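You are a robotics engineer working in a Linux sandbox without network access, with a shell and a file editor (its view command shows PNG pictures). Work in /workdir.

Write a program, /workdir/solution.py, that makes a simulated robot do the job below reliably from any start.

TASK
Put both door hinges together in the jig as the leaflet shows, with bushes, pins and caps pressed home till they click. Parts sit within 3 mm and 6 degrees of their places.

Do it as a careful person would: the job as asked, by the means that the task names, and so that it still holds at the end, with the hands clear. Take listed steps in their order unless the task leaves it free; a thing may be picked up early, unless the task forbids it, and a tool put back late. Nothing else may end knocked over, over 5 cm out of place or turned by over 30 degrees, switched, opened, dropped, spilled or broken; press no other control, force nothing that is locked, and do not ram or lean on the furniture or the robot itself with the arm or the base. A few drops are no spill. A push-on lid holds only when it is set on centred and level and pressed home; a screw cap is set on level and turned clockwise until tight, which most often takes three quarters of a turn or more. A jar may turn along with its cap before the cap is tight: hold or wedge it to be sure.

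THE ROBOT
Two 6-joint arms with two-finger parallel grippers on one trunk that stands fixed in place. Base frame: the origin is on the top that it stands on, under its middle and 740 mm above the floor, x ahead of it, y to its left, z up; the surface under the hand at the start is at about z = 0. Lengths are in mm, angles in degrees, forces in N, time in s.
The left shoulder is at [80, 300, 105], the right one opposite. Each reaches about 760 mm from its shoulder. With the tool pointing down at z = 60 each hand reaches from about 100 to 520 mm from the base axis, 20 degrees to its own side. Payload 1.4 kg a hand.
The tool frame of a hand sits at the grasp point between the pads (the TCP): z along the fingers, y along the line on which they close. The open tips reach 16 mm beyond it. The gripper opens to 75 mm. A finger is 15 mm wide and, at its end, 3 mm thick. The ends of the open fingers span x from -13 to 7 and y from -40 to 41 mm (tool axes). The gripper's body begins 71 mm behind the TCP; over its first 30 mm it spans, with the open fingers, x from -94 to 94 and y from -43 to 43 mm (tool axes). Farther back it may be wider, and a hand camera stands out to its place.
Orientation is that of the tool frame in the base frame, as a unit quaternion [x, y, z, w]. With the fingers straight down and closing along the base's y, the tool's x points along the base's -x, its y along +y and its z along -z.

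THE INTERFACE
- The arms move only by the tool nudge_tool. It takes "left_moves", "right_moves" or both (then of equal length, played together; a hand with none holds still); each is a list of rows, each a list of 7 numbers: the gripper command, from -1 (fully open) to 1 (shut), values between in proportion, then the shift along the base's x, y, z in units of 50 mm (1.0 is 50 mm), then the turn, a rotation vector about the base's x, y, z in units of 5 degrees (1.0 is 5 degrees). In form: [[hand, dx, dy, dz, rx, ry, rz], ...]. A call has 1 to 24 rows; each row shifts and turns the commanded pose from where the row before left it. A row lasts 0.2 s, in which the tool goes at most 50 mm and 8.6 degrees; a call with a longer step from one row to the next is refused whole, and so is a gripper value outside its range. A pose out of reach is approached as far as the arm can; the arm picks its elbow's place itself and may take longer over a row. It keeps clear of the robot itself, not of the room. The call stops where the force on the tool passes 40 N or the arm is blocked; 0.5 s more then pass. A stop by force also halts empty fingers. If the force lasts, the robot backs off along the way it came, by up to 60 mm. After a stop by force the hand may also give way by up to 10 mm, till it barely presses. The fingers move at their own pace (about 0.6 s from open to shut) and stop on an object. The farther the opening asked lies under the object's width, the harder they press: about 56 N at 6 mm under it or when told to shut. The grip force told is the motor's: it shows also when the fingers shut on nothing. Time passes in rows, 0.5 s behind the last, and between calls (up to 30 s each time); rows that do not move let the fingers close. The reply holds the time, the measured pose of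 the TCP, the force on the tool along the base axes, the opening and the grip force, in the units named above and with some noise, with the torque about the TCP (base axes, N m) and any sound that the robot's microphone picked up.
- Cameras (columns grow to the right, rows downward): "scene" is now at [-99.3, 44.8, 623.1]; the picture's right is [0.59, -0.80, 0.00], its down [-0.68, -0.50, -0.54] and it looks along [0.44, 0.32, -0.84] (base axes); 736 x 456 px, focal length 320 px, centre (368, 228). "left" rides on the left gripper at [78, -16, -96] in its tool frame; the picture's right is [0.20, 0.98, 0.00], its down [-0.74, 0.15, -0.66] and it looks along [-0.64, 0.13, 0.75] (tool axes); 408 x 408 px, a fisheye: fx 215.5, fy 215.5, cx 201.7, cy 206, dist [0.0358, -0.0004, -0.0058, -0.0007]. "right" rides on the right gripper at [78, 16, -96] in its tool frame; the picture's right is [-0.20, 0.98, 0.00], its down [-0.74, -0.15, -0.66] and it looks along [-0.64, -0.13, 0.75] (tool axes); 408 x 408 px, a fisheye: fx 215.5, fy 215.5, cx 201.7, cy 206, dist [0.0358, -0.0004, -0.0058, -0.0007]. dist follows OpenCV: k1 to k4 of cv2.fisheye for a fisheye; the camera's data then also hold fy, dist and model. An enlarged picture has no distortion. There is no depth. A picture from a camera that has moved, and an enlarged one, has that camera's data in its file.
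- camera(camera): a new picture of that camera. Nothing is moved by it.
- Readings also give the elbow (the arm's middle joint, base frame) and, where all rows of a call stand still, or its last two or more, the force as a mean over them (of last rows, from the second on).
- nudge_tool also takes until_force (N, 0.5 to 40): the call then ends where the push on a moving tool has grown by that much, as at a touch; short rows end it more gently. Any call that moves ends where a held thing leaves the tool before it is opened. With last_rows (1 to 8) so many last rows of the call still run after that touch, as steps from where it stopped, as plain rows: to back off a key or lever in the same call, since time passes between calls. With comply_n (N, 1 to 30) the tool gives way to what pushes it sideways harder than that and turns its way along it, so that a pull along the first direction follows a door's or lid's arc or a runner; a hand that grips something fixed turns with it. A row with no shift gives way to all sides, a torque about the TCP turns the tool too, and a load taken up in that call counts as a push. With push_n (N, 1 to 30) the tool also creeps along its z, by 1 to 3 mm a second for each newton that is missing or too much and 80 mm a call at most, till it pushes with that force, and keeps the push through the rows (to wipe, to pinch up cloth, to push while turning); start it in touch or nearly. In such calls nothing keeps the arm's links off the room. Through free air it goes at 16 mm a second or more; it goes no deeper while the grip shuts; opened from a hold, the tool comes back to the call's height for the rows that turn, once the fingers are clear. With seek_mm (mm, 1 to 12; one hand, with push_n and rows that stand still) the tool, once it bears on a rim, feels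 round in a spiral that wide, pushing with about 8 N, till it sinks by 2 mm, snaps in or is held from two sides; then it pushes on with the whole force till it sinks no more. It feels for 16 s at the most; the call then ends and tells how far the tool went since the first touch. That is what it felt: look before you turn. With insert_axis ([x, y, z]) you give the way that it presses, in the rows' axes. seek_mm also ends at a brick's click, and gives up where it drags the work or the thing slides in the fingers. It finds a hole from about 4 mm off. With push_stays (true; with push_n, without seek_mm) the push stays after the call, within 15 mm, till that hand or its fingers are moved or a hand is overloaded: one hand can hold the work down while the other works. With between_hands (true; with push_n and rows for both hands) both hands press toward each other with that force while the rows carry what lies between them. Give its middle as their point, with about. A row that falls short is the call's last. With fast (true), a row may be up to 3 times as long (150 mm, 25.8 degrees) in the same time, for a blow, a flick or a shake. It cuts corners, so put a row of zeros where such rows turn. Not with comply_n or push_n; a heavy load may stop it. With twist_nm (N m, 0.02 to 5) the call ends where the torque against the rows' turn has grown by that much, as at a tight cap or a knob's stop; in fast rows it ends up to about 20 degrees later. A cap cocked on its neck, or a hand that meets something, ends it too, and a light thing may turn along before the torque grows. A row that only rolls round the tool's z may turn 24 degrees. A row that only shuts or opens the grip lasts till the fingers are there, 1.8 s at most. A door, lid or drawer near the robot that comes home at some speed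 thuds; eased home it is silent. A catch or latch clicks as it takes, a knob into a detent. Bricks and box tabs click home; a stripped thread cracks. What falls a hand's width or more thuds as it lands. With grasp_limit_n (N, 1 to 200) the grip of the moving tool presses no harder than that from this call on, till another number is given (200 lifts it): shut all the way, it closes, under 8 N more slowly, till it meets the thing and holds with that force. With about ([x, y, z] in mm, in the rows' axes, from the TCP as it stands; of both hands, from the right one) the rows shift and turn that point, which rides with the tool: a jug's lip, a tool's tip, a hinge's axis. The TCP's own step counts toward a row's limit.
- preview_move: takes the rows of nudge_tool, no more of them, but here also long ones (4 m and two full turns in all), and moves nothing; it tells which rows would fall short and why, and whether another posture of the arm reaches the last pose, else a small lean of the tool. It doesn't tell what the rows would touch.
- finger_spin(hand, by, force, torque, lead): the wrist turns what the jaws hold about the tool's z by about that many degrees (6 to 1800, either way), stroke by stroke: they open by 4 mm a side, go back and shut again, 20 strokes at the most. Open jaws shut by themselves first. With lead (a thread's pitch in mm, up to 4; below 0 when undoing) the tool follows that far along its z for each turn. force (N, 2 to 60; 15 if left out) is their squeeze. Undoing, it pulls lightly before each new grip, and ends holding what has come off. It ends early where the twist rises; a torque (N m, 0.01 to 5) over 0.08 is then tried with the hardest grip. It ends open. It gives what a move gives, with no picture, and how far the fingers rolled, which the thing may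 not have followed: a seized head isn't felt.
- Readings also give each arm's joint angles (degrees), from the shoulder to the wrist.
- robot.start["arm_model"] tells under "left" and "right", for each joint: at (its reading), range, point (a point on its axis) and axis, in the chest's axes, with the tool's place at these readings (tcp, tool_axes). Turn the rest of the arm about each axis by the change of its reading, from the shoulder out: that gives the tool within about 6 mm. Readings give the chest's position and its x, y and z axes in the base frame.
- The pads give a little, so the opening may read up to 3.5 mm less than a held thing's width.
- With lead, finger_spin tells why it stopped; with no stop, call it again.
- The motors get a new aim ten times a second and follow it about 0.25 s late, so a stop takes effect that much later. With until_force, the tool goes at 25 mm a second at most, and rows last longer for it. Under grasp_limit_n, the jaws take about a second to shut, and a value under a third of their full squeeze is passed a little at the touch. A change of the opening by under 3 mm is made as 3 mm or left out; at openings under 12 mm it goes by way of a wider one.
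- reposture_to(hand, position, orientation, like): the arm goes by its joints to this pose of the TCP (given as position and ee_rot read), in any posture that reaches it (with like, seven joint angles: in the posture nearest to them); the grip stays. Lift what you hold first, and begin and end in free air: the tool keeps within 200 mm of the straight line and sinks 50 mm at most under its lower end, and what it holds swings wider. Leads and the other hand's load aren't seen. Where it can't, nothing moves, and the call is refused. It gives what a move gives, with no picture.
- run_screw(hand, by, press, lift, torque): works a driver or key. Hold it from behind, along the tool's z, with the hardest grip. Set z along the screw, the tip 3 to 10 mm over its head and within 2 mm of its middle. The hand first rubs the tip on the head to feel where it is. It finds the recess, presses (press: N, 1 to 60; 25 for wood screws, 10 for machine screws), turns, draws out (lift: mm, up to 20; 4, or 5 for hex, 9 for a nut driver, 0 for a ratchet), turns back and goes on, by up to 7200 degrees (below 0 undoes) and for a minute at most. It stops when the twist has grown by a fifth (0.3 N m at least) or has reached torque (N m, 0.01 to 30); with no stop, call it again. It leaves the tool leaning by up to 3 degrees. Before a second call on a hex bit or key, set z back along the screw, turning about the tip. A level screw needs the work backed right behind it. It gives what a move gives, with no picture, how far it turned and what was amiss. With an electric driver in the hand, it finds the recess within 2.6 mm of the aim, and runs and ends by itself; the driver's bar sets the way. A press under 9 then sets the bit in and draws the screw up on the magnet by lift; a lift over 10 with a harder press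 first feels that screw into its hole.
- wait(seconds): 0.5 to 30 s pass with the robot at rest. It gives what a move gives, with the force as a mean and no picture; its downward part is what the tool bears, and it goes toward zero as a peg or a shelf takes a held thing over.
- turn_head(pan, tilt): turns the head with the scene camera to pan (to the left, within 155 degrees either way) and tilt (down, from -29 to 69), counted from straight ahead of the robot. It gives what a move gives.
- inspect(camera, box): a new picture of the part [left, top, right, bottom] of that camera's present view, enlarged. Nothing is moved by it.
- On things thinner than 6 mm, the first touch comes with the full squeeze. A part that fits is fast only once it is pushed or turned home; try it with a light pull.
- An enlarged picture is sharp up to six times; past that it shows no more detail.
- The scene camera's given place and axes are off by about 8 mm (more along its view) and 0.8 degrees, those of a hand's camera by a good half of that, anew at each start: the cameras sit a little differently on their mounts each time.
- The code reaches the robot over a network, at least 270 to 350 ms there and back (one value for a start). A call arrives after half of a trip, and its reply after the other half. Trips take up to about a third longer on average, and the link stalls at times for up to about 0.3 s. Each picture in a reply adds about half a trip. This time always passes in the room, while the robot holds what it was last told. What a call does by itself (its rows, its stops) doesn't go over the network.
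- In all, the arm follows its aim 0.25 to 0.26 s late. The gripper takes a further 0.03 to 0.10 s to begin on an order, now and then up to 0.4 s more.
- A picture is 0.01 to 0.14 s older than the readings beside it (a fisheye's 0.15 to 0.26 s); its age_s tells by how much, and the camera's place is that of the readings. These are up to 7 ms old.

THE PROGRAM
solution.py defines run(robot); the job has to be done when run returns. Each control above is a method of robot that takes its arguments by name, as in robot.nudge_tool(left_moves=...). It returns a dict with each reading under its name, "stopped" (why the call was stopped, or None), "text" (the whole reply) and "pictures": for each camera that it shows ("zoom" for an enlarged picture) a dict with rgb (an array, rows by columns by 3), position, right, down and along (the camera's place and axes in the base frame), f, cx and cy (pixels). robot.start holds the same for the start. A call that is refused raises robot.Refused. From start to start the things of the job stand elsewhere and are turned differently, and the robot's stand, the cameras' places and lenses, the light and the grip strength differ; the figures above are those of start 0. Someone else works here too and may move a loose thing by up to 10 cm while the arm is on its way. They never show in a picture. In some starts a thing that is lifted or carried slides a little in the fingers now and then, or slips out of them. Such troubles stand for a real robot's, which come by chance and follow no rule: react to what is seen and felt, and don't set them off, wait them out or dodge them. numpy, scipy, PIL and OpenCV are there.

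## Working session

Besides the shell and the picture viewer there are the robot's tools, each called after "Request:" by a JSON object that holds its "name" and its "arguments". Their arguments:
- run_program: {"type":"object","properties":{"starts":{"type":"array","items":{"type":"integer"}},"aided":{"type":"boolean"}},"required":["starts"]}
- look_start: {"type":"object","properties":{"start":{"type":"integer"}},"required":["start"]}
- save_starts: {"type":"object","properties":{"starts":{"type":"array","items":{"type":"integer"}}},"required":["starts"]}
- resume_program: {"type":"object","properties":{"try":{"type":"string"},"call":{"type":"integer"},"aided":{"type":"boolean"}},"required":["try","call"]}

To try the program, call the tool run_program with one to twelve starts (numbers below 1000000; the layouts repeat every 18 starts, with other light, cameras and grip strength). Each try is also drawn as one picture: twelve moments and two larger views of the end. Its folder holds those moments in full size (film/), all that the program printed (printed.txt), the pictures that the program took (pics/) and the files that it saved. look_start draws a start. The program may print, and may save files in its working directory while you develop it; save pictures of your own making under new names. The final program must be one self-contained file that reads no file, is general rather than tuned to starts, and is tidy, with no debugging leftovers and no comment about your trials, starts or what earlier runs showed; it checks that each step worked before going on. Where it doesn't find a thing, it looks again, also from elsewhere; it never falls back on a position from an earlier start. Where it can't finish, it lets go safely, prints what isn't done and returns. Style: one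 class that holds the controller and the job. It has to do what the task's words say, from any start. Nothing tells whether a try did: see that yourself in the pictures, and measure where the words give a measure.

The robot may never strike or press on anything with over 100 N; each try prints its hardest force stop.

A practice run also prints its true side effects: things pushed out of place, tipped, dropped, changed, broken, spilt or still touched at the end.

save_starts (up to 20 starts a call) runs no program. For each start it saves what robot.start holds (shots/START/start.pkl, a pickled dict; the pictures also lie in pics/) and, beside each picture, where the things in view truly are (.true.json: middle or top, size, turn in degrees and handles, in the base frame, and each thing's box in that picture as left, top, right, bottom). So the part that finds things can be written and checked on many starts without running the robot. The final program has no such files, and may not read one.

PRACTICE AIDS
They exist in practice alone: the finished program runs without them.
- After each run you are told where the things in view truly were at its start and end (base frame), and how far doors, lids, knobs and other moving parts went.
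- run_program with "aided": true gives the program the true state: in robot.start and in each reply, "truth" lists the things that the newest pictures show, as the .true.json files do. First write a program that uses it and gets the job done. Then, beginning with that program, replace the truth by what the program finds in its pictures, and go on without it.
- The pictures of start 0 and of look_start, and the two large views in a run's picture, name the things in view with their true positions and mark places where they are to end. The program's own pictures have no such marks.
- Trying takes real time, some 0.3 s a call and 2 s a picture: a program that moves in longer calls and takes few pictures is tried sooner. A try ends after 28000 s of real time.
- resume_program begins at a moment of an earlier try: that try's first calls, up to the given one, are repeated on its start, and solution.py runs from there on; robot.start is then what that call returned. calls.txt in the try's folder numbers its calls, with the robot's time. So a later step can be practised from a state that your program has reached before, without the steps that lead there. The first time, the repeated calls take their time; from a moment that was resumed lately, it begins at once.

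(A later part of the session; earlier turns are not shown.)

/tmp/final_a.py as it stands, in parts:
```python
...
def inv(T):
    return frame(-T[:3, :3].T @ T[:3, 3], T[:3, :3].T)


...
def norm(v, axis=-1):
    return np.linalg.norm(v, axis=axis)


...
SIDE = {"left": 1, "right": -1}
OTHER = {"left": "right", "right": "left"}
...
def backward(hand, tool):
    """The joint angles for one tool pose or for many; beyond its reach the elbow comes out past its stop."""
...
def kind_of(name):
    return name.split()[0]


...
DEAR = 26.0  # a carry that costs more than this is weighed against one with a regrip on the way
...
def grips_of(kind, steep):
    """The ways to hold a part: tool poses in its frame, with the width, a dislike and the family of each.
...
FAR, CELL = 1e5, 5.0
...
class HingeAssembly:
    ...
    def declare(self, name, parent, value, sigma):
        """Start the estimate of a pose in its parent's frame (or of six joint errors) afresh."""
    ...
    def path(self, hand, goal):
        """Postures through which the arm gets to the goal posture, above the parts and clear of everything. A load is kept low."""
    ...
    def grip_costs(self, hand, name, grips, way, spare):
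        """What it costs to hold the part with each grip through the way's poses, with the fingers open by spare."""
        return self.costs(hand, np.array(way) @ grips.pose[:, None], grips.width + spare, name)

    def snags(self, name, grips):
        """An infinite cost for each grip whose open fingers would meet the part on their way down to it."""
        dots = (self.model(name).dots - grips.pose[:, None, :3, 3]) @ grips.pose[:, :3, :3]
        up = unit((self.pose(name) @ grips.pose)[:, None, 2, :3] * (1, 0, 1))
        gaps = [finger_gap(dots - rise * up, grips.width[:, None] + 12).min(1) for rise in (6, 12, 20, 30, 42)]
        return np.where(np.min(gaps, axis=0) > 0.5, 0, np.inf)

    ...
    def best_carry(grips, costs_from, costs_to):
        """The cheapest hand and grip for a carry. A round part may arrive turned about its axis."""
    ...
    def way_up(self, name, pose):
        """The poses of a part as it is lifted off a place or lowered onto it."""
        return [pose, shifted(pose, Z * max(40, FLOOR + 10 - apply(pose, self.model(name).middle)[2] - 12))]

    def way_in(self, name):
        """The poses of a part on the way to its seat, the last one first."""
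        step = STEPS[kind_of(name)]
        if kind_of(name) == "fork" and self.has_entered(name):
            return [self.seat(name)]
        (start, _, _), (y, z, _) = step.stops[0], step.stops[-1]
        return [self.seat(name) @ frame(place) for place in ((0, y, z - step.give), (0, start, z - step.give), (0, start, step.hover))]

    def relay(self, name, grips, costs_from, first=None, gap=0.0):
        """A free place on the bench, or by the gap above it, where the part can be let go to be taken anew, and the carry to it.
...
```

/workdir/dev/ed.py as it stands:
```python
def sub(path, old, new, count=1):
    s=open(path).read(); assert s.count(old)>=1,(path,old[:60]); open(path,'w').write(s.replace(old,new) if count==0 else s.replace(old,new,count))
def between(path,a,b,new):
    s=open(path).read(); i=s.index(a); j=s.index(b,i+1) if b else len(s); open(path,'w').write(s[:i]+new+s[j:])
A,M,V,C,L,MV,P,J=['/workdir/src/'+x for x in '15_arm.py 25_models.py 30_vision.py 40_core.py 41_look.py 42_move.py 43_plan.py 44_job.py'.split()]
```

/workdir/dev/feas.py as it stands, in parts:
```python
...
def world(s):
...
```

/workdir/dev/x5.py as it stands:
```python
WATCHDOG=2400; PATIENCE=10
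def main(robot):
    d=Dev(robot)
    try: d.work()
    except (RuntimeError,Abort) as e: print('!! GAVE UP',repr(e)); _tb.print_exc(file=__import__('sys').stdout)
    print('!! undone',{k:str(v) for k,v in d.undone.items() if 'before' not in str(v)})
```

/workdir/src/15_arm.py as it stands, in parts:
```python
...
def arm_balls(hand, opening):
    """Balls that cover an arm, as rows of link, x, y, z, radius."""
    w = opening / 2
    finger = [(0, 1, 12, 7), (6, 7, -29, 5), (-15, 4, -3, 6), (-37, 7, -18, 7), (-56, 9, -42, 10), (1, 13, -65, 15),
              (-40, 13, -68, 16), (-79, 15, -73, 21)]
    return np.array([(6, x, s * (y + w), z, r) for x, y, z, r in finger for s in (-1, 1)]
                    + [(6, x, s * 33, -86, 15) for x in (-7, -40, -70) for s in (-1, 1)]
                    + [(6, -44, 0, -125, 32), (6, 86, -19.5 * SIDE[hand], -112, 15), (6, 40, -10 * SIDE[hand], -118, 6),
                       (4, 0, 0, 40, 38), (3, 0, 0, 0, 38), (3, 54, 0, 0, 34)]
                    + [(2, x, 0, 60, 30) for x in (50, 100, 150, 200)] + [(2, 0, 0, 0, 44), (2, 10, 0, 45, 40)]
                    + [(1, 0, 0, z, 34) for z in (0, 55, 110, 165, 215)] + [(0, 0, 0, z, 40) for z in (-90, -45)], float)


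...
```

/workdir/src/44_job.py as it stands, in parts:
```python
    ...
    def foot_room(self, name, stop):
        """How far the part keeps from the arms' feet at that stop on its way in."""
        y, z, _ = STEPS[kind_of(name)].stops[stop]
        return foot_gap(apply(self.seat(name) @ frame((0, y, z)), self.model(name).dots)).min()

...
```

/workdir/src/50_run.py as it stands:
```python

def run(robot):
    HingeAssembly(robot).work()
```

```bash
cd /workdir; cat > /tmp/e7.py <<'E'
exec(open('dev/ed.py').read())
sub(A,"(4, 0, 0, 40, 38), (3, 0, 0, 0, 38), (3, 54, 0, 0, 34)]","(4, 0, 0, 36, 34), (4, 1, 0, 78, 24), (3, -3, 0, -8, 42), (3, 54, 0, 0, 34)]")
E
cat > dev/t26.py <<'E'
from feas import *
for s in map(int,sys.argv[1:]):
    d=world(s); out=[]; t=time.time()
    for name in ('body 0','body 1','fork 0','fork 1'):
        kind,pose=kind_of(name),d.pose(name)
        if norm(pose[:2,3])<300:
            for steep in (False,True):
                grips=grips_of(kind,steep); here={h:d.grip_costs(h,name,grips,d.way_up(name,pose),14)+d.snags(name,grips) for h in SIDE}
                seat=name if d.foot_room(name,0)>3 else name[:-1]+str(1-int(name[-1])); J=d.pose('jig'); shift=d.seat(seat)@inv(d.seat(name))
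                plan=d.best_carry(grips,here,{h:d.grip_costs(h,name,grips,[shift@w for w in d.way_in(name)],7) for h in SIDE})
                if plan.cost<DEAR: break
            else: plan=min(plan,d.relay(name,grips,here),key=lambda o:o.cost)
            txt='%s %s n%d/%d c%.0f%s'%(name,getattr(plan,'hand','-')[0],*[np.isfinite(here[h]).sum() for h in SIDE],plan.cost,'R'*(plan.place is not None))
            if plan.cost<FAR:
                h=plan.hand; arm=d.arms[h]; keep=arm.joints; arm.opening=plan.width+14; arm.joints=arm.rest; d.arms[OTHER[h]].joints=d.arms[OTHER[h]].rest
                try:
                    up=backward(h,d.way_up(name,pose)[1]@plan.grip); txt+=' p%d'%len(d.path(h,up))
                    arm.joints=up; arm.opening=plan.width; arm.load=name; d.declare(name,h,inv(plan.grip),(1,)*6)
                    goal=shift@d.way_in(name)[-1] if plan.place is None else d.way_up(name,plan.place)[1]; txt+=' p%d'%len(d.path(h,backward(h,goal@plan.grip)))
                except RuntimeError as e: txt+=' XX '+str(e)[-12:]
                arm.load=None; arm.joints=arm.rest
            out.append(txt)
        d.declare(name,None,d.seat(name),(1,)*6)
    print(s,'%.0fs'%(time.time()-t),' | '.join(out),flush=True)
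E
cd dev; (python t26.py 0 1 2 3 4 5 6 7 8 > /tmp/o1a 2>&1 & python t26.py 9 10 11 12 13 14 15 16 17 > /tmp/o1b 2>&1; wait); cd ..; python /tmp/e7.py; cd dev;  (python t26.py 0 1 2 3 4 5 6 7 8 > /tmp/o2a 2>&1 & python t26.py 9 10 11 12 13 14 15 16 17 > /tmp/o2b 2>&1; wait); paste -d'\n' <(cat /tmp/o1a /tmp/o1b) <(cat /tmp/o2a /tmp/o2b) | cut -c1-170 | head -50
```

```text
0 2s body 0 l n55/35 c12 p1 p3 | body 1 l n35/31 c28R p2 p4
0 2s body 0 l n55/35 c12 p1 p3 | body 1 l n35/30 c28R p2 p4
1 2s fork 0 l n90/36 c11 p1 p3 | fork 1 r n173/71 c8 p2 p3
1 2s fork 0 l n87/36 c11 p1 p3 | fork 1 r n173/71 c8 p2 p3
2 1s body 0 l n53/56 c11 p1 p3 | body 1 l n43/64 c18 p1 p2
2 1s body 0 l n53/56 c11 p1 p3 | body 1 l n43/64 c18 p1 p2
3 5s body 0 r n33/53 c10 p2 p2 | body 1 r n32/36 c18 p2 p3 | fork 0 r n6/159 c21 p2 p4 | fork 1 l n24/73 c28 XX inds no path
3 5s body 0 r n33/53 c10 p2 p2 | body 1 r n32/34 c19 p2 p3 | fork 0 r n6/147 c23 p2 p4 | fork 1 l n24/72 c28 XX inds no path
4 3s body 0 r n48/58 c9 p2 p3 | fork 0 r n148/122 c6 p2 p3 | fork 1 r n142/43 c21 p2 p1
4 2s body 0 r n48/58 c9 p2 p3 | fork 0 r n145/122 c6 p2 p3 | fork 1 r n142/43 c21 p2 p1
5 1s body 0 l n58/40 c10 p1 p3 | body 1 l n57/44 c14 p1 p2
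5 1s body 0 l n58/40 c10 p1 p3 | body 1 l n57/44 c14 p1 p2
6 4s body 0 r n58/41 c10 p2 p3 | body 1 r n56/30 c19 p2 p3 | fork 0 r n118/124 c8 p1 p2 | fork 1 r n31/154 c8 p2 p4
6 5s body 0 r n58/41 c10 p2 p3 | body 1 r n55/30 c19 p2 p3 | fork 0 r n117/121 c8 p1 p2 | fork 1 r n31/117 c10 p2 p3
7 2s body 0 r n49/56 c18 p1 p2 | body 1 l n45/65 c25 p1 p3 | fork 1 l n105/163 c8 p2 p3
7 3s body 0 r n49/56 c18 p1 p2 | body 1 l n45/65 c25 p1 p3 | fork 1 l n105/163 c8 p2 p3
8 4s body 0 r n35/45 c10 p2 p2 | body 1 r n49/30 c18 p2 p2 | fork 0 r n147/145 c7 p2 p3 | fork 1 r n152/130 c17 p2 p2
8 4s body 0 r n35/45 c10 p2 p2 | body 1 r n49/30 c18 p2 p2 | fork 0 r n147/145 c7 p2 p3 | fork 1 r n151/130 c17 p2 p2
9 1s body 0 r n34/37 c24 p1 p2 | body 1 l n62/59 c18 p1 p3
9 1s body 0 r n33/37 c24 p1 p2 | body 1 l n62/59 c18 p1 p3
10 7s body 0 r n60/72 c10 p2 p3 | body 1 r n33/25 c20 p2 p3 | fork 0 r n11/69 c30R p2 p3 | fork 1 l n31/21 c37R p3 p4
10 7s body 0 r n61/72 c10 p2 p3 | body 1 r n30/23 c21 p2 p3 | fork 0 r n11/64 c30R p2 p3 | fork 1 l n28/20 c37R p3 p5
11 2s body 0 l n61/50 c13 p1 p3 | body 1 r n17/33 c30R p2 p3
11 2s body 0 l n61/50 c13 p1 p3 | body 1 r n17/33 c30R p2 p3
12 0s 
12 0s 
13 0s 
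13 0s 
14 2s body 0 l n31/34 c19 p1 p3 | body 1 l n28/16 c26R p2 p3
14 2s body 0 l n31/34 c19 p1 p3 | body 1 l n28/16 c26R p2 p3
15 4s body 0 l n67/54 c9 p2 p3 | body 1 r n61/14 c14 p2 p2 | fork 0 r n126/137 c7 p2 p2 | fork 1 r n169/118 c11 p2 p4
15 4s body 0 l n67/54 c9 p2 p3 | body 1 r n61/14 c14 p2 p2 | fork 0 r n128/137 c7 p2 p2 | fork 1 r n168/118 c11 p2 p4
16 2s body 0 l n30/30 c16 p1 p3 | body 1 l n34/37 c26R p2 p3
16 2s body 0 l n30/30 c16 p1 p3 | body 1 l n34/37 c26R p2 p3
17 5s body 0 r n38/56 c9 p2 p2 | body 1 r n49/37 c10 p2 p3 | fork 0 r n27/89 c15 p1 p3 | fork 1 r n9/35 c33 p2 p5
17 5s body 0 r n38/55 c9 p2 p2 | body 1 r n49/37 c10 p2 p3 | fork 0 r n27/88 c15 p1 p3 | fork 1 r n9/35 c33 p2 p5
```

```bash
cd /workdir && ls && wc -l src/* && cat mkx.sh && cat dev/strip.py && cat x5.py && ls runs | tail -20
```

```text
base.py
dev
kin.py
mkx.sh
mont.py
pics
runs
shots
solution.py
src
src_old
start0
util.py
view
    13 src/00_head.py
    67 src/10_maths.py
   159 src/15_arm.py
    90 src/20_shapes.py
   199 src/25_models.py
   248 src/30_vision.py
   133 src/40_core.py
   287 src/41_look.py
   138 src/42_move.py
   203 src/43_plan.py
   439 src/44_job.py
     3 src/50_run.py
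  1979 total
#!/bin/bash
# ./mkx.sh xN.py : dev build;  ./mkx.sh : final build
cd /workdir; (for f in src/[0-3]*.py; do cat $f; echo; echo; done; for f in src/4*.py; do cat $f; echo; done) > solution.py
if [ -n "$1" ]; then cat dev/xcore.py dev/$1 dev/rec.py >> solution.py; else (echo; cat src/50_run.py) >> solution.py; python3 dev/strip.py; fi
python3 -c "
import time;t=time.time();exec(open('solution.py').read());print('ok',time.time()-t)"
import re
s=open('/workdir/solution.py').read()
s=s.replace('\n    def trail(self, *what):\n        pass\n','')
s=''.join(l for l in s.splitlines(True) if 'self.trail(' not in l and '# DEV' not in l and l.strip()!='seen = 0 or \\')
s=re.sub(r'\n{4,}','\n\n\n',s)
assert 'trail' not in s
open('/workdir/solution.py','w').write(s)cat: x5.py: No such file or directory
```

```bash
cd /workdir && cat src/42_move.py
```

```text
    # ---------------------------------------------------------------- moving
    def reading(self, hand):
        return frame(self.state[hand + "_position"], Rotation.from_quat(self.state[hand + "_ee_rot"]).as_matrix())

    def ask(self, control, **arguments):
        """Work a control. Note the sounds and readings, and what the joints' motion does to their play and their errors."""
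        reply = getattr(self.robot, control)(**arguments)
        self.clicks += any(word in str(reply.get("heard")) for word in ("snap", "click"))
        if "left_position" not in reply:
            return reply
        self.state = reply
        for hand, arm in self.arms.items():
            joints = backward(hand, self.reading(hand))
            moved = joints - arm.joints
            arm.joints, arm.lag = joints, np.clip(arm.lag + moved * (np.abs(moved) > 0.1), -PLAY, PLAY)
            slack = self.nodes[hand + " slack"]
            keep = np.exp(-(np.abs(moved).clip(0.1, 1.5) - 0.1) / 4 - (np.abs(moved).max().clip(0.1) - 0.1) / 40)
            slack.value = slack.value * keep
            self.cov[slack.slot] *= keep[:, None]
            self.cov[:, slack.slot] *= keep
            self.loosen(hand + " slack", SLACK * np.sqrt(1 - keep ** 2))
        return reply

    def send(self, hand, aims, check=False):
        """Play the aims as rows, with check after a preview, and complain if they fall short or the load is gone."""
        arm, rows, poses = self.arms[hand], [], [self.arms[hand].aim]
        for aim in aims:
            last = poses[-1]
            shift, turn = aim[:3, 3] - last[:3, 3], rotvec(aim @ inv(last))
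            count = int(max(norm(shift) / 49, norm(turn) / 8.4)) + 1
            rows += [[float(v) for v in np.r_[1 - arm.opening / 37.5, shift / 50 / count, turn / 5 / count]]] * count
            poses += [frame(last[:3, 3] + shift * t, rot(turn * t) @ last[:3, :3]) for t in np.arange(1, count + 1) / count]
        for first in range(0, len(rows), 24):
            moves, ends = {hand + "_moves": rows[first:first + 24]}, poses[first + 1:first + 25]
            if check and self.falls_short(hand, self.ask("preview_move", **moves), ends):
                raise RuntimeError(f"the {hand} arm would meet the robot")
            reply = self.ask("nudge_tool", **moves)
            arm.aim, short = ends[-1], self.falls_short(hand, reply, ends)
            if short:
                arm.aim, arm.steady = min(poses[first + short - 1:first + 25], key=lambda aim: norm((aim - self.reading(hand))[:3, 3])), 0
            if reply["stopped"]:
                for each in SIDE:
                    self.arms[each].aim = self.reading(each)
            if arm.load and reply[hand + "_gripper_width"] < max(arm.width - 4, arm.width / 2):
                self.lose(self.let_go(hand, None), "slipped out")
            if reply["stopped"] or short:
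                raise RuntimeError(f"the {hand} arm was stopped: {reply['stopped'] or 'out of reach'}")

    def falls_short(self, hand, reply, aims):
        """The number of the first row that falls short by the reply, or 0. Postures like that one get less room from now on."""
        told = re.search(r"\(row (\d+):.*?short by", reply["text"])
        if told:
            arm, joints = self.arms[hand], backward(hand, aims[min(int(told[1]), len(aims)) - 1])
            posture = joints + self.joint_errors(hand, joints)
            known = sum(norm((posture - barred) * JOINT_WEIGHT) < 12 for barred, _, _ in arm.barred)
            arm.barred.append((posture, max(own_room(hand, joints, arm.opening), 0) + 4 + 4 * known, 14))
        return min(int(told[1]), len(aims)) if told else 0

    def follow(self, hand, postures, push=None, check=False):
        """Go through the true joint postures, aiming ahead of each by what friction, play and the load take away.

        With push, the tool may touch something, and is to press down with that force at the end."""
        arm, last, aims = self.arms[hand], self.true_joints(hand), []
        errors, lag = self.joint_errors(hand, postures[-1]), arm.lag
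        loads = [(apply(self.pose(name, hand), centre), Z * weight) for name in self.riders(hand) for centre, weight in [WEIGHTS[kind_of(name)]]]
        for k, posture in enumerate(postures):
            way = np.clip((posture - last) / 0.08, -1, 1)
            lag = np.clip(lag + 2 * PLAY * way, -PLAY, PLAY)
            lead = yielding(hand, posture, loads + [(14 * Z, -Z * (push or 0) * (k + 1) / len(postures))])
            aims.append(forward(hand, posture - errors + lag + arm.bias + FRICTION * way + lead))
            last = posture
        self.send(hand, aims, check)
        if push is None:
            miss = (last - errors + lag - arm.joints) * (np.abs(way) > 0.7)
            arm.steady += 1
            if arm.steady < 8:  # after a row fell short, the pose that the robot was left aiming at has to be learnt
                arm.aim = forward(hand, backward(hand, arm.aim) - miss / arm.steady)
            else:
                arm.bias = np.clip(arm.bias + 0.3 * np.clip(miss, -0.6, 0.6), -1.5, 1.5)

    def line(self, hand, goal, pace=12.0, push=None):
        """Take the tool straight to the true pose, by pace mm a row."""
        start = self.pose(hand)
        shift, turn = goal[:3, 3] - start[:3, 3], rotvec(goal @ inv(start))
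        count = int(max(norm(shift) / pace, norm(turn) / 3)) + 1
        postures = backward(hand, np.array([frame(start[:3, 3] + shift * t, rot(turn * t) @ start[:3, :3])
                                            for t in np.arange(1, count + 1) / count]))
        if joint_room(hand, postures - self.joint_errors(hand, postures[-1])).min() < -0.5:
            raise RuntimeError(f"the {hand} arm doesn't reach")
        self.follow(hand, postures, push)

    def settle(self, hand, goal, tolerance, pace=5.0):
        """Go to the pose, and again while the readings say that the tool is off it sideways by more than the tolerance."""
        for attempt in range(4):
            self.line(hand, goal, pace)
            miss = self.pose(hand)[:3, 3] - goal[:3, 3]
            self.trail("settle", miss)
            if attempt and norm(miss) > 7:
                self.arms[hand].barred.append((backward(hand, goal), 100, 4))
                self.arms[hand].steady = 0
                raise RuntimeError(f"the {hand} hand met something")
            if norm(miss[:2]) < tolerance and abs(miss[2]) < 1.2:
                return

    def go(self, hand, goal):
        """Take the tool to the true pose on a clear path, slowing down at the end."""
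        postures, last = [], self.true_joints(hand)
        for stop in self.path(hand, backward(hand, goal)):
            a, b = forward(hand, last), forward(hand, stop)
            count = int(max(np.abs(stop - last).max() / 7, norm(a[:3, 3] - b[:3, 3]) / 36, norm(rotvec(b @ inv(a))) / 7)) + 1
            postures += [last + (stop - last) * t for t in np.arange(1, count + 1) / count]
            postures.insert(-1, stop + 0.25 * (last - stop) / count)
            last = stop
        self.arms[hand].pathless = 0
        self.follow(hand, postures, check=True)

    def lift(self, hand, by):
        """Raise the tool by that much, or by as much of it as the arm's joints allow."""
        goals = np.array([shifted(self.pose(hand), Z * by * share) for share in (1, 0.75, 0.5, 0.25, 0)])
        room = self.room(hand, backward(hand, goals), self.arms[hand].opening, self.true_joints(OTHER[hand]))[:, 0]
        self.line(hand, goals[np.argmax(room >= min(-2, room[-1] - 2))], 10)

    def grip(self, hand, opening):
        self.arms[hand].opening = float(np.clip(opening, 0, 75))
        self.send(hand, [self.arms[hand].aim])

    def let_go(self, hand, parent):
        """Note that the hand's load now rests on the parent."""
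        name, self.arms[hand].load = self.arms[hand].load, None
        self.hand_over(name, parent)
        return name

    def lose(self, name, how):
        """Note that the part isn't where it was thought to be."""
        self.nodes[name].misses.append(self.middle(name))
        self.hand_over(name, None)
        self.nodes[name].lost = True
        raise RuntimeError(f"the {name} {how}")
```

```bash
cd /workdir && cat src/43_plan.py src/15_arm.py
```

```text
    # -------------------------------------------------------------- planning
    def room(self, hand, postures, opening, other=None, skip=None):
        """For each true posture, in mm: the room to the robot itself, the room to the things, and the height of the lowest point.

        other is the posture of the other arm, at rest if left out. With skip, that thing and the load don't count."""
        arm, far = self.arms[hand], OTHER[hand]
        read = postures - self.joint_errors(hand, arm.joints)
        own = np.minimum(own_room(hand, read, opening) - 5, own_room(hand, postures, opening) + 2)
        own -= np.max([less * np.exp(-(norm((postures - barred) * JOINT_WEIGHT) / wide) ** 2) for barred, less, wide in arm.barred] + [0 * own], axis=0)
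        own = np.minimum(own, 4 * (joint_room(hand, read) - 1.5))
        frames, balls, far_balls = chain(hand, postures), arm_balls(hand, opening), arm_balls(far, 75)
        P = place_balls(frames, balls)
        between = cdist(P.reshape(-1, 3), place_balls(chain(far, self.arms[far].rest if other is None else other), far_balls))
        own = np.minimum(own, ((between - far_balls[:, 4]).min(1).reshape(len(P), -1) - balls[:, 4]).min(1) - 20)
        own = np.minimum(own, (P @ self.wall[:3] + self.wall[3] - balls[:, 4]).min(1) - 15)
        big = balls[(balls[:, 0] > 1) & ((balls[:, 0] < 6) | (balls[:, 3] < -50))]
        balls = [finger_tips(opening), big + [0, 0, 0, 0, 5]]
        load = self.riders(hand)
        if load and not skip:
            points = np.vstack([apply(self.pose(name, hand), self.model(name).dots[::3]) for name in load])
            balls.append(np.c_[np.full(len(points), 6), points, np.zeros(len(points))])
            P = place_balls(frames, balls[-1])
            gaps = [rod_distance(P, a, b) - r for a, b, r in MAST] + [foot_gap(P), norm(P - frames[1][:, None, :3, 3]) - 42]
            own = np.minimum(own, np.min(gaps, axis=(0, 2)) - 4)
        balls = np.vstack(balls)
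        P, radius, tools = place_balls(frames, balls), balls[:, 4], frames[-1]
        height = (P[..., 2] - radius).min(1)
        things = height.copy()
        for name in set(self.things()) - {skip, *load}:
            model, at = self.model(name), self.pose(name)
            k = np.flatnonzero(gap_to(model, apply(inv(at), tools[:, :3, 3]), 0) < (600 if name == "leaflet" else 150))
            if len(k):
                gap = (gap_to(model, apply(inv(at), P[k]), 75 if name == "leaflet" else 45) - radius).min(1) - 12 * (name == "leaflet")
                dots = apply(at, model.dots)
                dots = dots[(dots[:, 2] > height[k].min() - 12) & (cdist(dots, tools[k, :3, 3]).min(1) < 100)]
                if len(dots):
                    local = np.float32(dots - tools[k, None, :3, 3]) @ np.float32(tools[k, :3, :3])
                    gap = np.minimum(gap, finger_gap(local, opening).min(1))
                things[k] = np.minimum(things[k], gap)
        return np.c_[own, things, height]

    def path(self, hand, goal):
        """Postures through which the arm gets to the goal posture, above the parts and clear of everything. A load is kept low."""
        start, other = self.true_joints(hand), self.true_joints(OTHER[hand])
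        opening = max(self.arms[hand].opening, self.state[hand + "_gripper_width"])
        ends = forward(hand, np.array([start, goal]))

        def spare(postures):
            return self.room(hand, postures, opening, other) - (0, 10, FLOOR)

        at_ends = spare(np.array([start, goal])).clip(None, 0) - 1
        if at_ends[1, 0] < -8 or at_ends[1, 1] < -13:
            raise RuntimeError(f"the {hand} arm has no room there")

        def free(a, b):
            postures = a + (b - a) * np.linspace(0, 1, int(np.abs(b - a).max() / 2.5) + 2)[:, None]
            away = norm(forward(hand, postures)[:, None, :2, 3] - ends[:, :2, 3])[..., None]
            return (spare(postures) > (at_ends + away * (0.1, 0.1, 0.5) - (0, 0, 3)).min(1).clip(None, 0)).all()

        if free(start, goal):
            return [goal]
        low, high = sorted((start[0], goal[0]))
        draws = self.chance.uniform((low - 25, 110, 95, -10, -115), (high + 25, 480, 260, 55, 115), (900, 5))
        draws[::2, 1] = 110 + (draws[::2, 1] - 110) / 3
        draws[::3, 2:4] = draws[::3, 2:4] * (1, 0.4) + (140, 38)
        vias = backward(hand, np.array([outward(hand, turn, r, z, pitch) for turn, r, z, pitch, _ in draws]))
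        vias[:, 5] = draws[:, 4]
        raised = [shifted(T, Z * z) for T in forward(hand, np.linspace(start, goal, 5)) for z in (15, 30, 50, 75)]
        around = [end + self.chance.uniform(0.05, 0.7, (150, 1)) * (vias[np.argsort(np.abs(vias[:, 0] - end[0]))[:150]] - end) for end in (start, goal)]
        vias = np.vstack([backward(hand, np.array(raised)), vias, *around])
        margins = spare(vias)
        good = (margins > 0).all(1)
        nodes = np.vstack([start, goal, vias[good]])
        toll = np.r_[0, 0, 15 / (margins[good, 0] + 5) + margins[good, 2] / 40 * bool(self.arms[hand].load)]
        lengths = cdist(nodes * JOINT_WEIGHT, nodes * JOINT_WEIGHT) ** 1.5 * (1 + toll + toll[:, None])
        link = lru_cache(maxsize=None)(lambda i, j: free(nodes[i], nodes[j]))
        for attempt in range(120):
            if attempt == 15:  # long swings keep meeting something, so go in short ones
                lengths[np.abs(nodes[:, 0] - nodes[:, :1]) > 10] = np.inf
            way, onward = [0], dijkstra(lengths, indices=1, return_predecessors=True)[1]
            while onward[way[-1]] >= 0:
                way.append(onward[way[-1]])
            blocked = [(i, j) for i, j in zip(way, way[1:]) if not link(i, j)]
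            if way[-1] == 1 and not blocked:
                stops = [0]
                while stops[-1] != 1:
                    stops.append(next(j for j in way[::-1] if link(stops[-1], j)))
                return nodes[stops[1:]]
            for i, j in blocked:
                lengths[i, j] = lengths[j, i] = np.inf
        self.arms[hand].barred.append((goal, 400, 3))
        self.arms[hand].pathless += 1
        raise RuntimeError(f"the {hand} arm finds no path")

    def costs(self, hand, tools, opening, skip=None):
        """What each run of tool poses costs: more near limits and things, and infinite where the arm can't go."""
        postures = backward(hand, tools)
        ease = joint_room(hand, postures).min(1)
        own, things, opening = np.zeros(len(tools)), np.zeros(len(tools)), np.broadcast_to(opening, len(tools))
        for width in set(opening[ease > 0]):
            k = np.flatnonzero((opening == width) & (ease > 0))
            own[k], things[k], _ = self.room(hand, postures[k].reshape(-1, 6), width, skip=skip).reshape(len(k), -1, 3).min(1).T
        cost = 6 / (things.clip(0.1) + 0.5) + 40 / (own.clip(0) + 4) + 20 / (ease.clip(0) + 3) + np.abs(postures[:, 0, 5]) / 150
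        return np.where((own > 0) & (things > 0.7), cost + 5 * self.arms[hand].pathless, np.inf)

    def grip_costs(self, hand, name, grips, way, spare):
        """What it costs to hold the part with each grip through the way's poses, with the fingers open by spare."""
        return self.costs(hand, np.array(way) @ grips.pose[:, None], grips.width + spare, name)

    def snags(self, name, grips):
        """An infinite cost for each grip whose open fingers would meet the part on their way down to it."""
        dots = (self.model(name).dots - grips.pose[:, None, :3, 3]) @ grips.pose[:, :3, :3]
        up = unit((self.pose(name) @ grips.pose)[:, None, 2, :3] * (1, 0, 1))
        gaps = [finger_gap(dots - rise * up, grips.width[:, None] + 12).min(1) for rise in (6, 12, 20, 30, 42)]
        return np.where(np.min(gaps, axis=0) > 0.5, 0, np.inf)

    @staticmethod
    def best_carry(grips, costs_from, costs_to):
        """The cheapest hand and grip for a carry. A round part may arrive turned about its axis."""
        best = SimpleNamespace(cost=np.inf, place=None)
        for hand in costs_from:
            arrival = np.full(grips.family.max(initial=0) + 1, np.inf)
            np.minimum.at(arrival, grips.family, costs_to[hand])
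            total = costs_from[hand] + grips.dislike + arrival[grips.family]
            if total.min(initial=np.inf) < best.cost:
                k = total.argmin()
                best = SimpleNamespace(cost=total[k], hand=hand, grip=grips.pose[k], width=grips.width[k], place=None)
        return best

    def way_up(self, name, pose):
        """The poses of a part as it is lifted off a place or lowered onto it."""
        return [pose, shifted(pose, Z * max(40, FLOOR + 10 - apply(pose, self.model(name).middle)[2] - 12))]

    def way_in(self, name):
        """The poses of a part on the way to its seat, the last one first."""
        step = STEPS[kind_of(name)]
        if kind_of(name) == "fork" and self.has_entered(name):
            return [self.seat(name)]
        (start, _, _), (y, z, _) = step.stops[0], step.stops[-1]
        return [self.seat(name) @ frame(place) for place in ((0, y, z - step.give), (0, start, z - step.give), (0, start, step.hover))]

    def relay(self, name, grips, costs_from, first=None, gap=0.0):
        """A free place on the bench, or by the gap above it, where the part can be let go to be taken anew, and the carry to it.

        Best is one from which it can go on to its seat, next one where it lies more upright than now, and last any other."""
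        kind, tilt, best = kind_of(name), tilt_of(self.pose(name)), SimpleNamespace(cost=np.inf, place=None)
        costs_from = {hand: costs for hand, costs in costs_from.items() if costs.min() < np.inf}
        usable = np.isin(grips.family, [family for costs in costs_from.values() for family in grips.family[costs < np.inf]])
        grips, costs_from = chosen(grips, usable), {hand: costs[usable] for hand, costs in costs_from.items()}
        every = grips_of(kind, True)
        to_seat = {hand: self.grip_costs(hand, name, every, self.way_in(name), 7) for hand in SIDE}
        usable = np.isin(every.family, every.family[np.minimum(*to_seat.values()) < np.inf])
        every, to_seat = chosen(every, usable), {hand: costs[usable] for hand, costs in to_seat.items()}
        free = cv2.erode(np.uint8(self.bench > 0.5), np.ones((21, 21))) > 0
        for other in set(self.things()) - {name, *self.riders(name)}:
            free &= gap_to(self.model(other), apply(inv(self.pose(other)), GRID + 5 * Z), 0) > 65
        spots = GRID[free]
        spots = spots[np.argsort(norm(spots - self.middle("jig")) * self.chance.uniform(1, 3, len(spots)))]
        lies = [rest for rest in rests(kind)[kind == "pin":] if tilt_of(rest) < tilt + 20 or kind == "pin" and tilt_of(rest) < 100]
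        if kind in ROUND and tilt > 135:  # the hand can't lay it flat from there, so it is let go leaning and falls on its side
            lies = [resting(kind, (0.9, 0, 0.42)), rests(kind)[-1]]
        places = [flat(*spot[:2], gap, self.chance.uniform(0, 360)) @ lies[k % 2 * self.chance.integers(len(lies))]
                  for k, spot in enumerate(spots[:1500:6])]
        for k, place in enumerate([first] * (first is not None) + places * bool(costs_from)):
            way = self.way_up(name, place)
            carry_to = self.best_carry(grips, costs_from, {hand: self.grip_costs(hand, name, grips, way, 10) for hand in costs_from})
            if carry_to.cost + 15 < best.cost:
                onward = self.best_carry(every, {hand: self.grip_costs(hand, name, every, way, 14) for hand in SIDE}, to_seat)
                carry_to.cost += 8 + min(onward.cost, 1000 + 5 * tilt_of(place) + self.chance.uniform(0, 150))
                carry_to.place = place
                best = min(best, carry_to, key=lambda option: option.cost)
            if best.cost < 26 + k:
                break
        return best

    def stances(self, point, heights):
        """Tool poses above a point from which the hand's camera sees it."""
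        return np.array([frame(np.r_[point[:2], z], pointing(yaw, pitch)) for z in heights
                         for pitch in (-15, 0, 15, 30) for yaw in range(0, 360, 20)])

    def choose_rest(self, hand):
        """Find the posture in which the arm is least in the way of the work."""
        arm, far = self.arms[hand], foot(OTHER[hand])
        tools = np.array([outward(hand, turn, r, z, pitch)
                          for r, z, pitch in ((200, 150, 0), (300, 150, 10), (400, 150, 25)) for turn in range(-150, 151, 10)])
        postures = np.vstack([self.true_joints(hand), backward(hand, tools)])
        balls = arm_balls(hand, 40)
        P = place_balls(chain(hand, postures), balls)
        work = [self.middle(name) for name in self.things() if name != "leaflet" and norm(self.middle(name) - far) < 720]
        rods = [rod for p in work for rod in ((p, p + 250 * Z), (p + 250 * Z, far + 250 * Z))]
        cost = sum(np.exp(-(rod_distance(P, a, b) - balls[:, 4]) / 50).sum(1) for a, b in rods)
        cost = cost + norm((postures - postures[0]) * JOINT_WEIGHT) / 100
        cost[1:] += 1000 * (self.room(hand, postures[1:], 75, self.true_joints(OTHER[hand]))[:, :2].min(1) < 20)
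        arm.rest, arm.parked = postures[0], True
        for _ in range(4):
            best = cost.argmin()
            if best == 0:
                return
            with suppress(RuntimeError):
                self.path(hand, postures[best])
                arm.rest, arm.parked = postures[best], False
                return
            cost[1:] += 1000 * (np.abs(postures[1:, 0] - postures[best, 0]) < 35)
# ------------------------------------------------------------------- the arm
SIDE = {"left": 1, "right": -1}
OTHER = {"left": "right", "right": "left"}
DOWN4 = np.diag([-1.0, 1.0, -1.0, 1.0])
DOWN = np.diag([-1.0, 1.0, -1.0])
FLANGE = frame((166.3, 0, -44), [[0, 0, 1], [0, 1, 0], [-1, 0, 0]])
LINKS = [((0, 0, 0), 2), ((20, 0, 0), 1), ((0, 0, 264), 1), ((245, 0, 60), 1), ((74, 0, 0), 2), ((0, 0, 0), 0)]
MOUNT = {"left": screw(np.array([78.1, -16.2, -95.5, -34.34, -27.95, 74.72])),
         "right": screw(np.array([78.1, 16.1, -96.2, -29.50, -36.25, 96.81]))}
FRICTION = np.array([0.23, 0.48, 0.55, 0.38, 0.40, 0.36])  # degrees by which a moving joint trails its aim
PLAY = np.array([0.16, 0.04, 0.02, 0.05, 0.08, 0.03])  # degrees by which a link trails its motor
SLACK = np.array([0.10, 0.08, 0.10, 0.20, 0.25, 0.15])  # joint errors that change from posture to posture
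ERRORS = {"offsets": (1.2, 0.8, 1.2, 2.5, 2.5, 3.0), "slack": SLACK, "swing": (0.4, 0.6, 0.4, 0.6, 0.6, 0.4),
          "lean": (0.4, 0.6, 0.6, 1.2, 1.2, 1.2)}  # the likely size of each kind of joint error, in degrees
STIFFNESS = np.array([80, 80, 80, 10, 10, 10])  # of the joints, in N m per radian
JOINT_WEIGHT = np.array([1, 1, 1, 0.7, 0.5, 0.3])  # how much a degree of each joint moves the arm
POLE = ((0, 0, 0), (-166, 0, 600), 19)  # a rod: its two ends and its radius
MAST = [POLE, ((0, 0, -20), (0, 0, 13), 60), ((41, 0, 0), (-174, 0, 600), 20)]


def foot(hand):
    return np.array([60.0, 300.0 * SIDE[hand], 105.0])


def chain(hand, joints):
    """The frames of the six links and of the tool, for one posture or for many."""
    angles = np.radians(joints)
    T, frames = frame(foot(hand)), []
    for k, (offset, axis) in enumerate(LINKS):
        step = np.tile(frame(offset), angles.shape[:-1] + (1, 1))
        i, j = (axis + 1) % 3, (axis + 2) % 3
        step[..., i, i] = step[..., j, j] = np.cos(angles[..., k])
        step[..., j, i] = np.sin(angles[..., k])
        step[..., i, j] = -step[..., j, i]
        T = T @ step
        frames.append(T)
    return frames + [T @ FLANGE]


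def forward(hand, joints):
    return chain(hand, joints)[-1]


def backward(hand, tool):
    """The joint angles for one tool pose or for many; beyond its reach the elbow comes out past its stop."""
    wrist = tool @ inv(FLANGE)
    x, y, z = np.moveaxis(wrist[..., :3, 3] - foot(hand), -1, 0)
    turn = np.arctan2(y, x)
    c, s = np.cos(turn)[..., None], np.sin(turn)[..., None]
    out, across = c * wrist[..., 0, :] + s * wrist[..., 1, :], c * wrist[..., 1, :] - s * wrist[..., 0, :]
    pitch = np.arctan2(-wrist[..., 2, 0], out[..., 0])
    r, z = np.hypot(x, y) - 20 - 74 * np.cos(pitch), z + 74 * np.sin(pitch)
    cosine = (264 ** 2 + r * r + z * z - 245 ** 2 - 60 ** 2) / (2 * 264 * np.hypot(r, z))
    upper = np.arctan2(r, z) - np.arccos(np.clip(cosine, -1, 1))
    lower = np.arctan2(60, 245) - np.arctan2(z - 264 * np.cos(upper), r - 264 * np.sin(upper))
    return np.degrees(np.stack([turn, upper, np.where(cosine < 0.995, lower - upper, -3), pitch - lower,
                                np.arcsin(np.clip(across[..., 0], -1, 1)), np.arctan2(-across[..., 2], across[..., 1])], -1))


def joint_room(hand, joints):
    """How many degrees the joints have left before the nearest stop."""
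    low = [-173 if hand == "left" else -148, -88, -88, -88, -88, -118]
    high = [148 if hand == "left" else 173, 118, 85, 85.5, 88, 118]
    return np.minimum(joints - low, high - joints).min(-1)


def joint_axes(frames):
    """What one degree of each joint does to the tool, as displacements in the base frame."""
    return np.array([carry(T)[:, 3 + axis] for T, (_, axis) in zip(frames, LINKS)]).T


def wrist_sag(hand, joints):
    """How far the hand's weight bends the wrist joints, in degrees."""
    frames = chain(hand, joints)
    weight = apply(frames[5], (45, 0, -10))
    return np.array([give * np.cross(weight - T[:3, 3], -Z) @ T[:3, axis]
                     for give, T, (_, axis) in zip((0, 0, 0, 0.008, 0.011, 0), frames, LINKS)])


def error_shares(joints):
    """How much of each kind of joint error shows in a posture: some only with the arm swung far round or the hand leaning."""
    return {"offsets": 1, "slack": 1, "swing": max(abs(joints[0]) - 60, 0) / 70, "lean": (joints[4] / 40) ** 2}


def yielding(hand, joints, forces):
    """By how many degrees the joints' aims must lead for the hand to exert the forces, each at its point of the tool frame."""
    frames = chain(hand, joints)
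    torques = [sum(np.cross(apply(frames[-1], point) - T[:3, 3], force) @ T[:3, axis] for point, force in forces)
               for T, (_, axis) in zip(frames, LINKS)]
    return np.degrees(torques / STIFFNESS) / 1000


def pointing(yaw=0.0, pitch=0.0):
    """Tool axes: fingers down, turned by yaw, their tips swung away from the camera by pitch."""
    return rot(Z * yaw) @ rot(-Y * pitch) @ DOWN


def backed(tool, by):
    """The tool drawn back from a grip, as nearly straight up as it can go between its pads."""
    return shifted(tool, by * unit(Z - tool[2, 1] * tool[:3, 1]))


def outward(hand, turn, reach, height, pitch):
    """A tool pose in the arm's own plane."""
    return frame(foot(hand) * [1, 1, 0] + rot(Z * turn) @ (reach, 0, height), pointing(turn, pitch))


def arm_balls(hand, opening):
    """Balls that cover an arm, as rows of link, x, y, z, radius."""
    w = opening / 2
    finger = [(0, 1, 12, 7), (6, 7, -29, 5), (-15, 4, -3, 6), (-37, 7, -18, 7), (-56, 9, -42, 10), (1, 13, -65, 15),
              (-40, 13, -68, 16), (-79, 15, -73, 21)]
    return np.array([(6, x, s * (y + w), z, r) for x, y, z, r in finger for s in (-1, 1)]
                    + [(6, x, s * 33, -86, 15) for x in (-7, -40, -70) for s in (-1, 1)]
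                    + [(6, -44, 0, -125, 32), (6, 86, -19.5 * SIDE[hand], -112, 15), (6, 40, -10 * SIDE[hand], -118, 6),
                       (4, 0, 0, 36, 34), (4, 1, 0, 78, 24), (3, -3, 0, -8, 42), (3, 54, 0, 0, 34)]
                    + [(2, x, 0, 60, 30) for x in (50, 100, 150, 200)] + [(2, 0, 0, 0, 44), (2, 10, 0, 45, 40)]
                    + [(1, 0, 0, z, 34) for z in (0, 55, 110, 165, 215)] + [(0, 0, 0, z, 40) for z in (-90, -45)], float)


def place_balls(frames, balls):
    T = np.stack(frames, -3)[..., balls[:, 0].astype(int), :, :]
    return (T[..., :3, :3] @ balls[:, 1:4, None])[..., 0] + T[..., :3, 3]


def rod_distance(P, a, b):
    """The distances of points from the line between a and b."""
    d = np.subtract(b, a)
    t = np.clip(((P - a) * d).sum(-1) / (d * d).sum(-1), 0, 1)
    return norm(P - a - t[..., None] * d)


def foot_gap(P):
    """How far points lie outside the blocks that the arms stand on."""
    out = np.stack([np.abs(P[..., 0] - 60) - 36, np.abs(np.abs(P[..., 1]) - 300) - 100, P[..., 2] - 53], -1)
    return norm(out.clip(0)) + out.max(-1).clip(None, 0)


def own_room(hand, joints, opening):
    """How many mm the arm keeps from its own shoulder and upper arm, from both arms' feet and from the head's mast."""
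    frames, balls = chain(hand, joints), arm_balls(hand, opening)
    P, radius = place_balls(frames, balls), balls[:, 4]
    room = np.min([(rod_distance(P, a, b) - r - radius).min(-1) for a, b, r in MAST], axis=0)
    low = balls[:, 0] == 6
    room = np.minimum(room, (foot_gap(P[..., low, :]) - radius[low]).min(-1) - 5)
    for link, a, b, r in ((0, (0, 0, -105), (0, 0, -35), 39), (0, (25, -10, 5), (25, 10, 5), 41.5),
                          (1, (-17, 0, 0), (-17, 0, 264), 55.5)):
        a, b = (frames[link][..., None, :3, :] @ np.r_[end, 1] for end in (a, b))
        room = np.minimum(room, (rod_distance(P[..., low, :], a, b) - r - radius[low]).min(-1))
    return room


def hides(hand, tools, point):
    """For each tool pose, how much the arm or the mast stands between the hand's camera and the point, from 0 to 1."""
    balls, eyes = arm_balls(hand, 75), (tools @ MOUNT[hand])[:, None, :3, 3]
    balls = balls[balls[:, 0] < 3]
    gap = (rod_distance(place_balls(chain(hand, backward(hand, tools)), balls), eyes, point) - balls[:, 4]).min(1)
    gap = np.minimum(gap, rod_distance(np.linspace(*POLE[:2], 30), eyes, point).min(1) - POLE[2])
    return np.clip(1 - gap / 40, 0, 1)
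```

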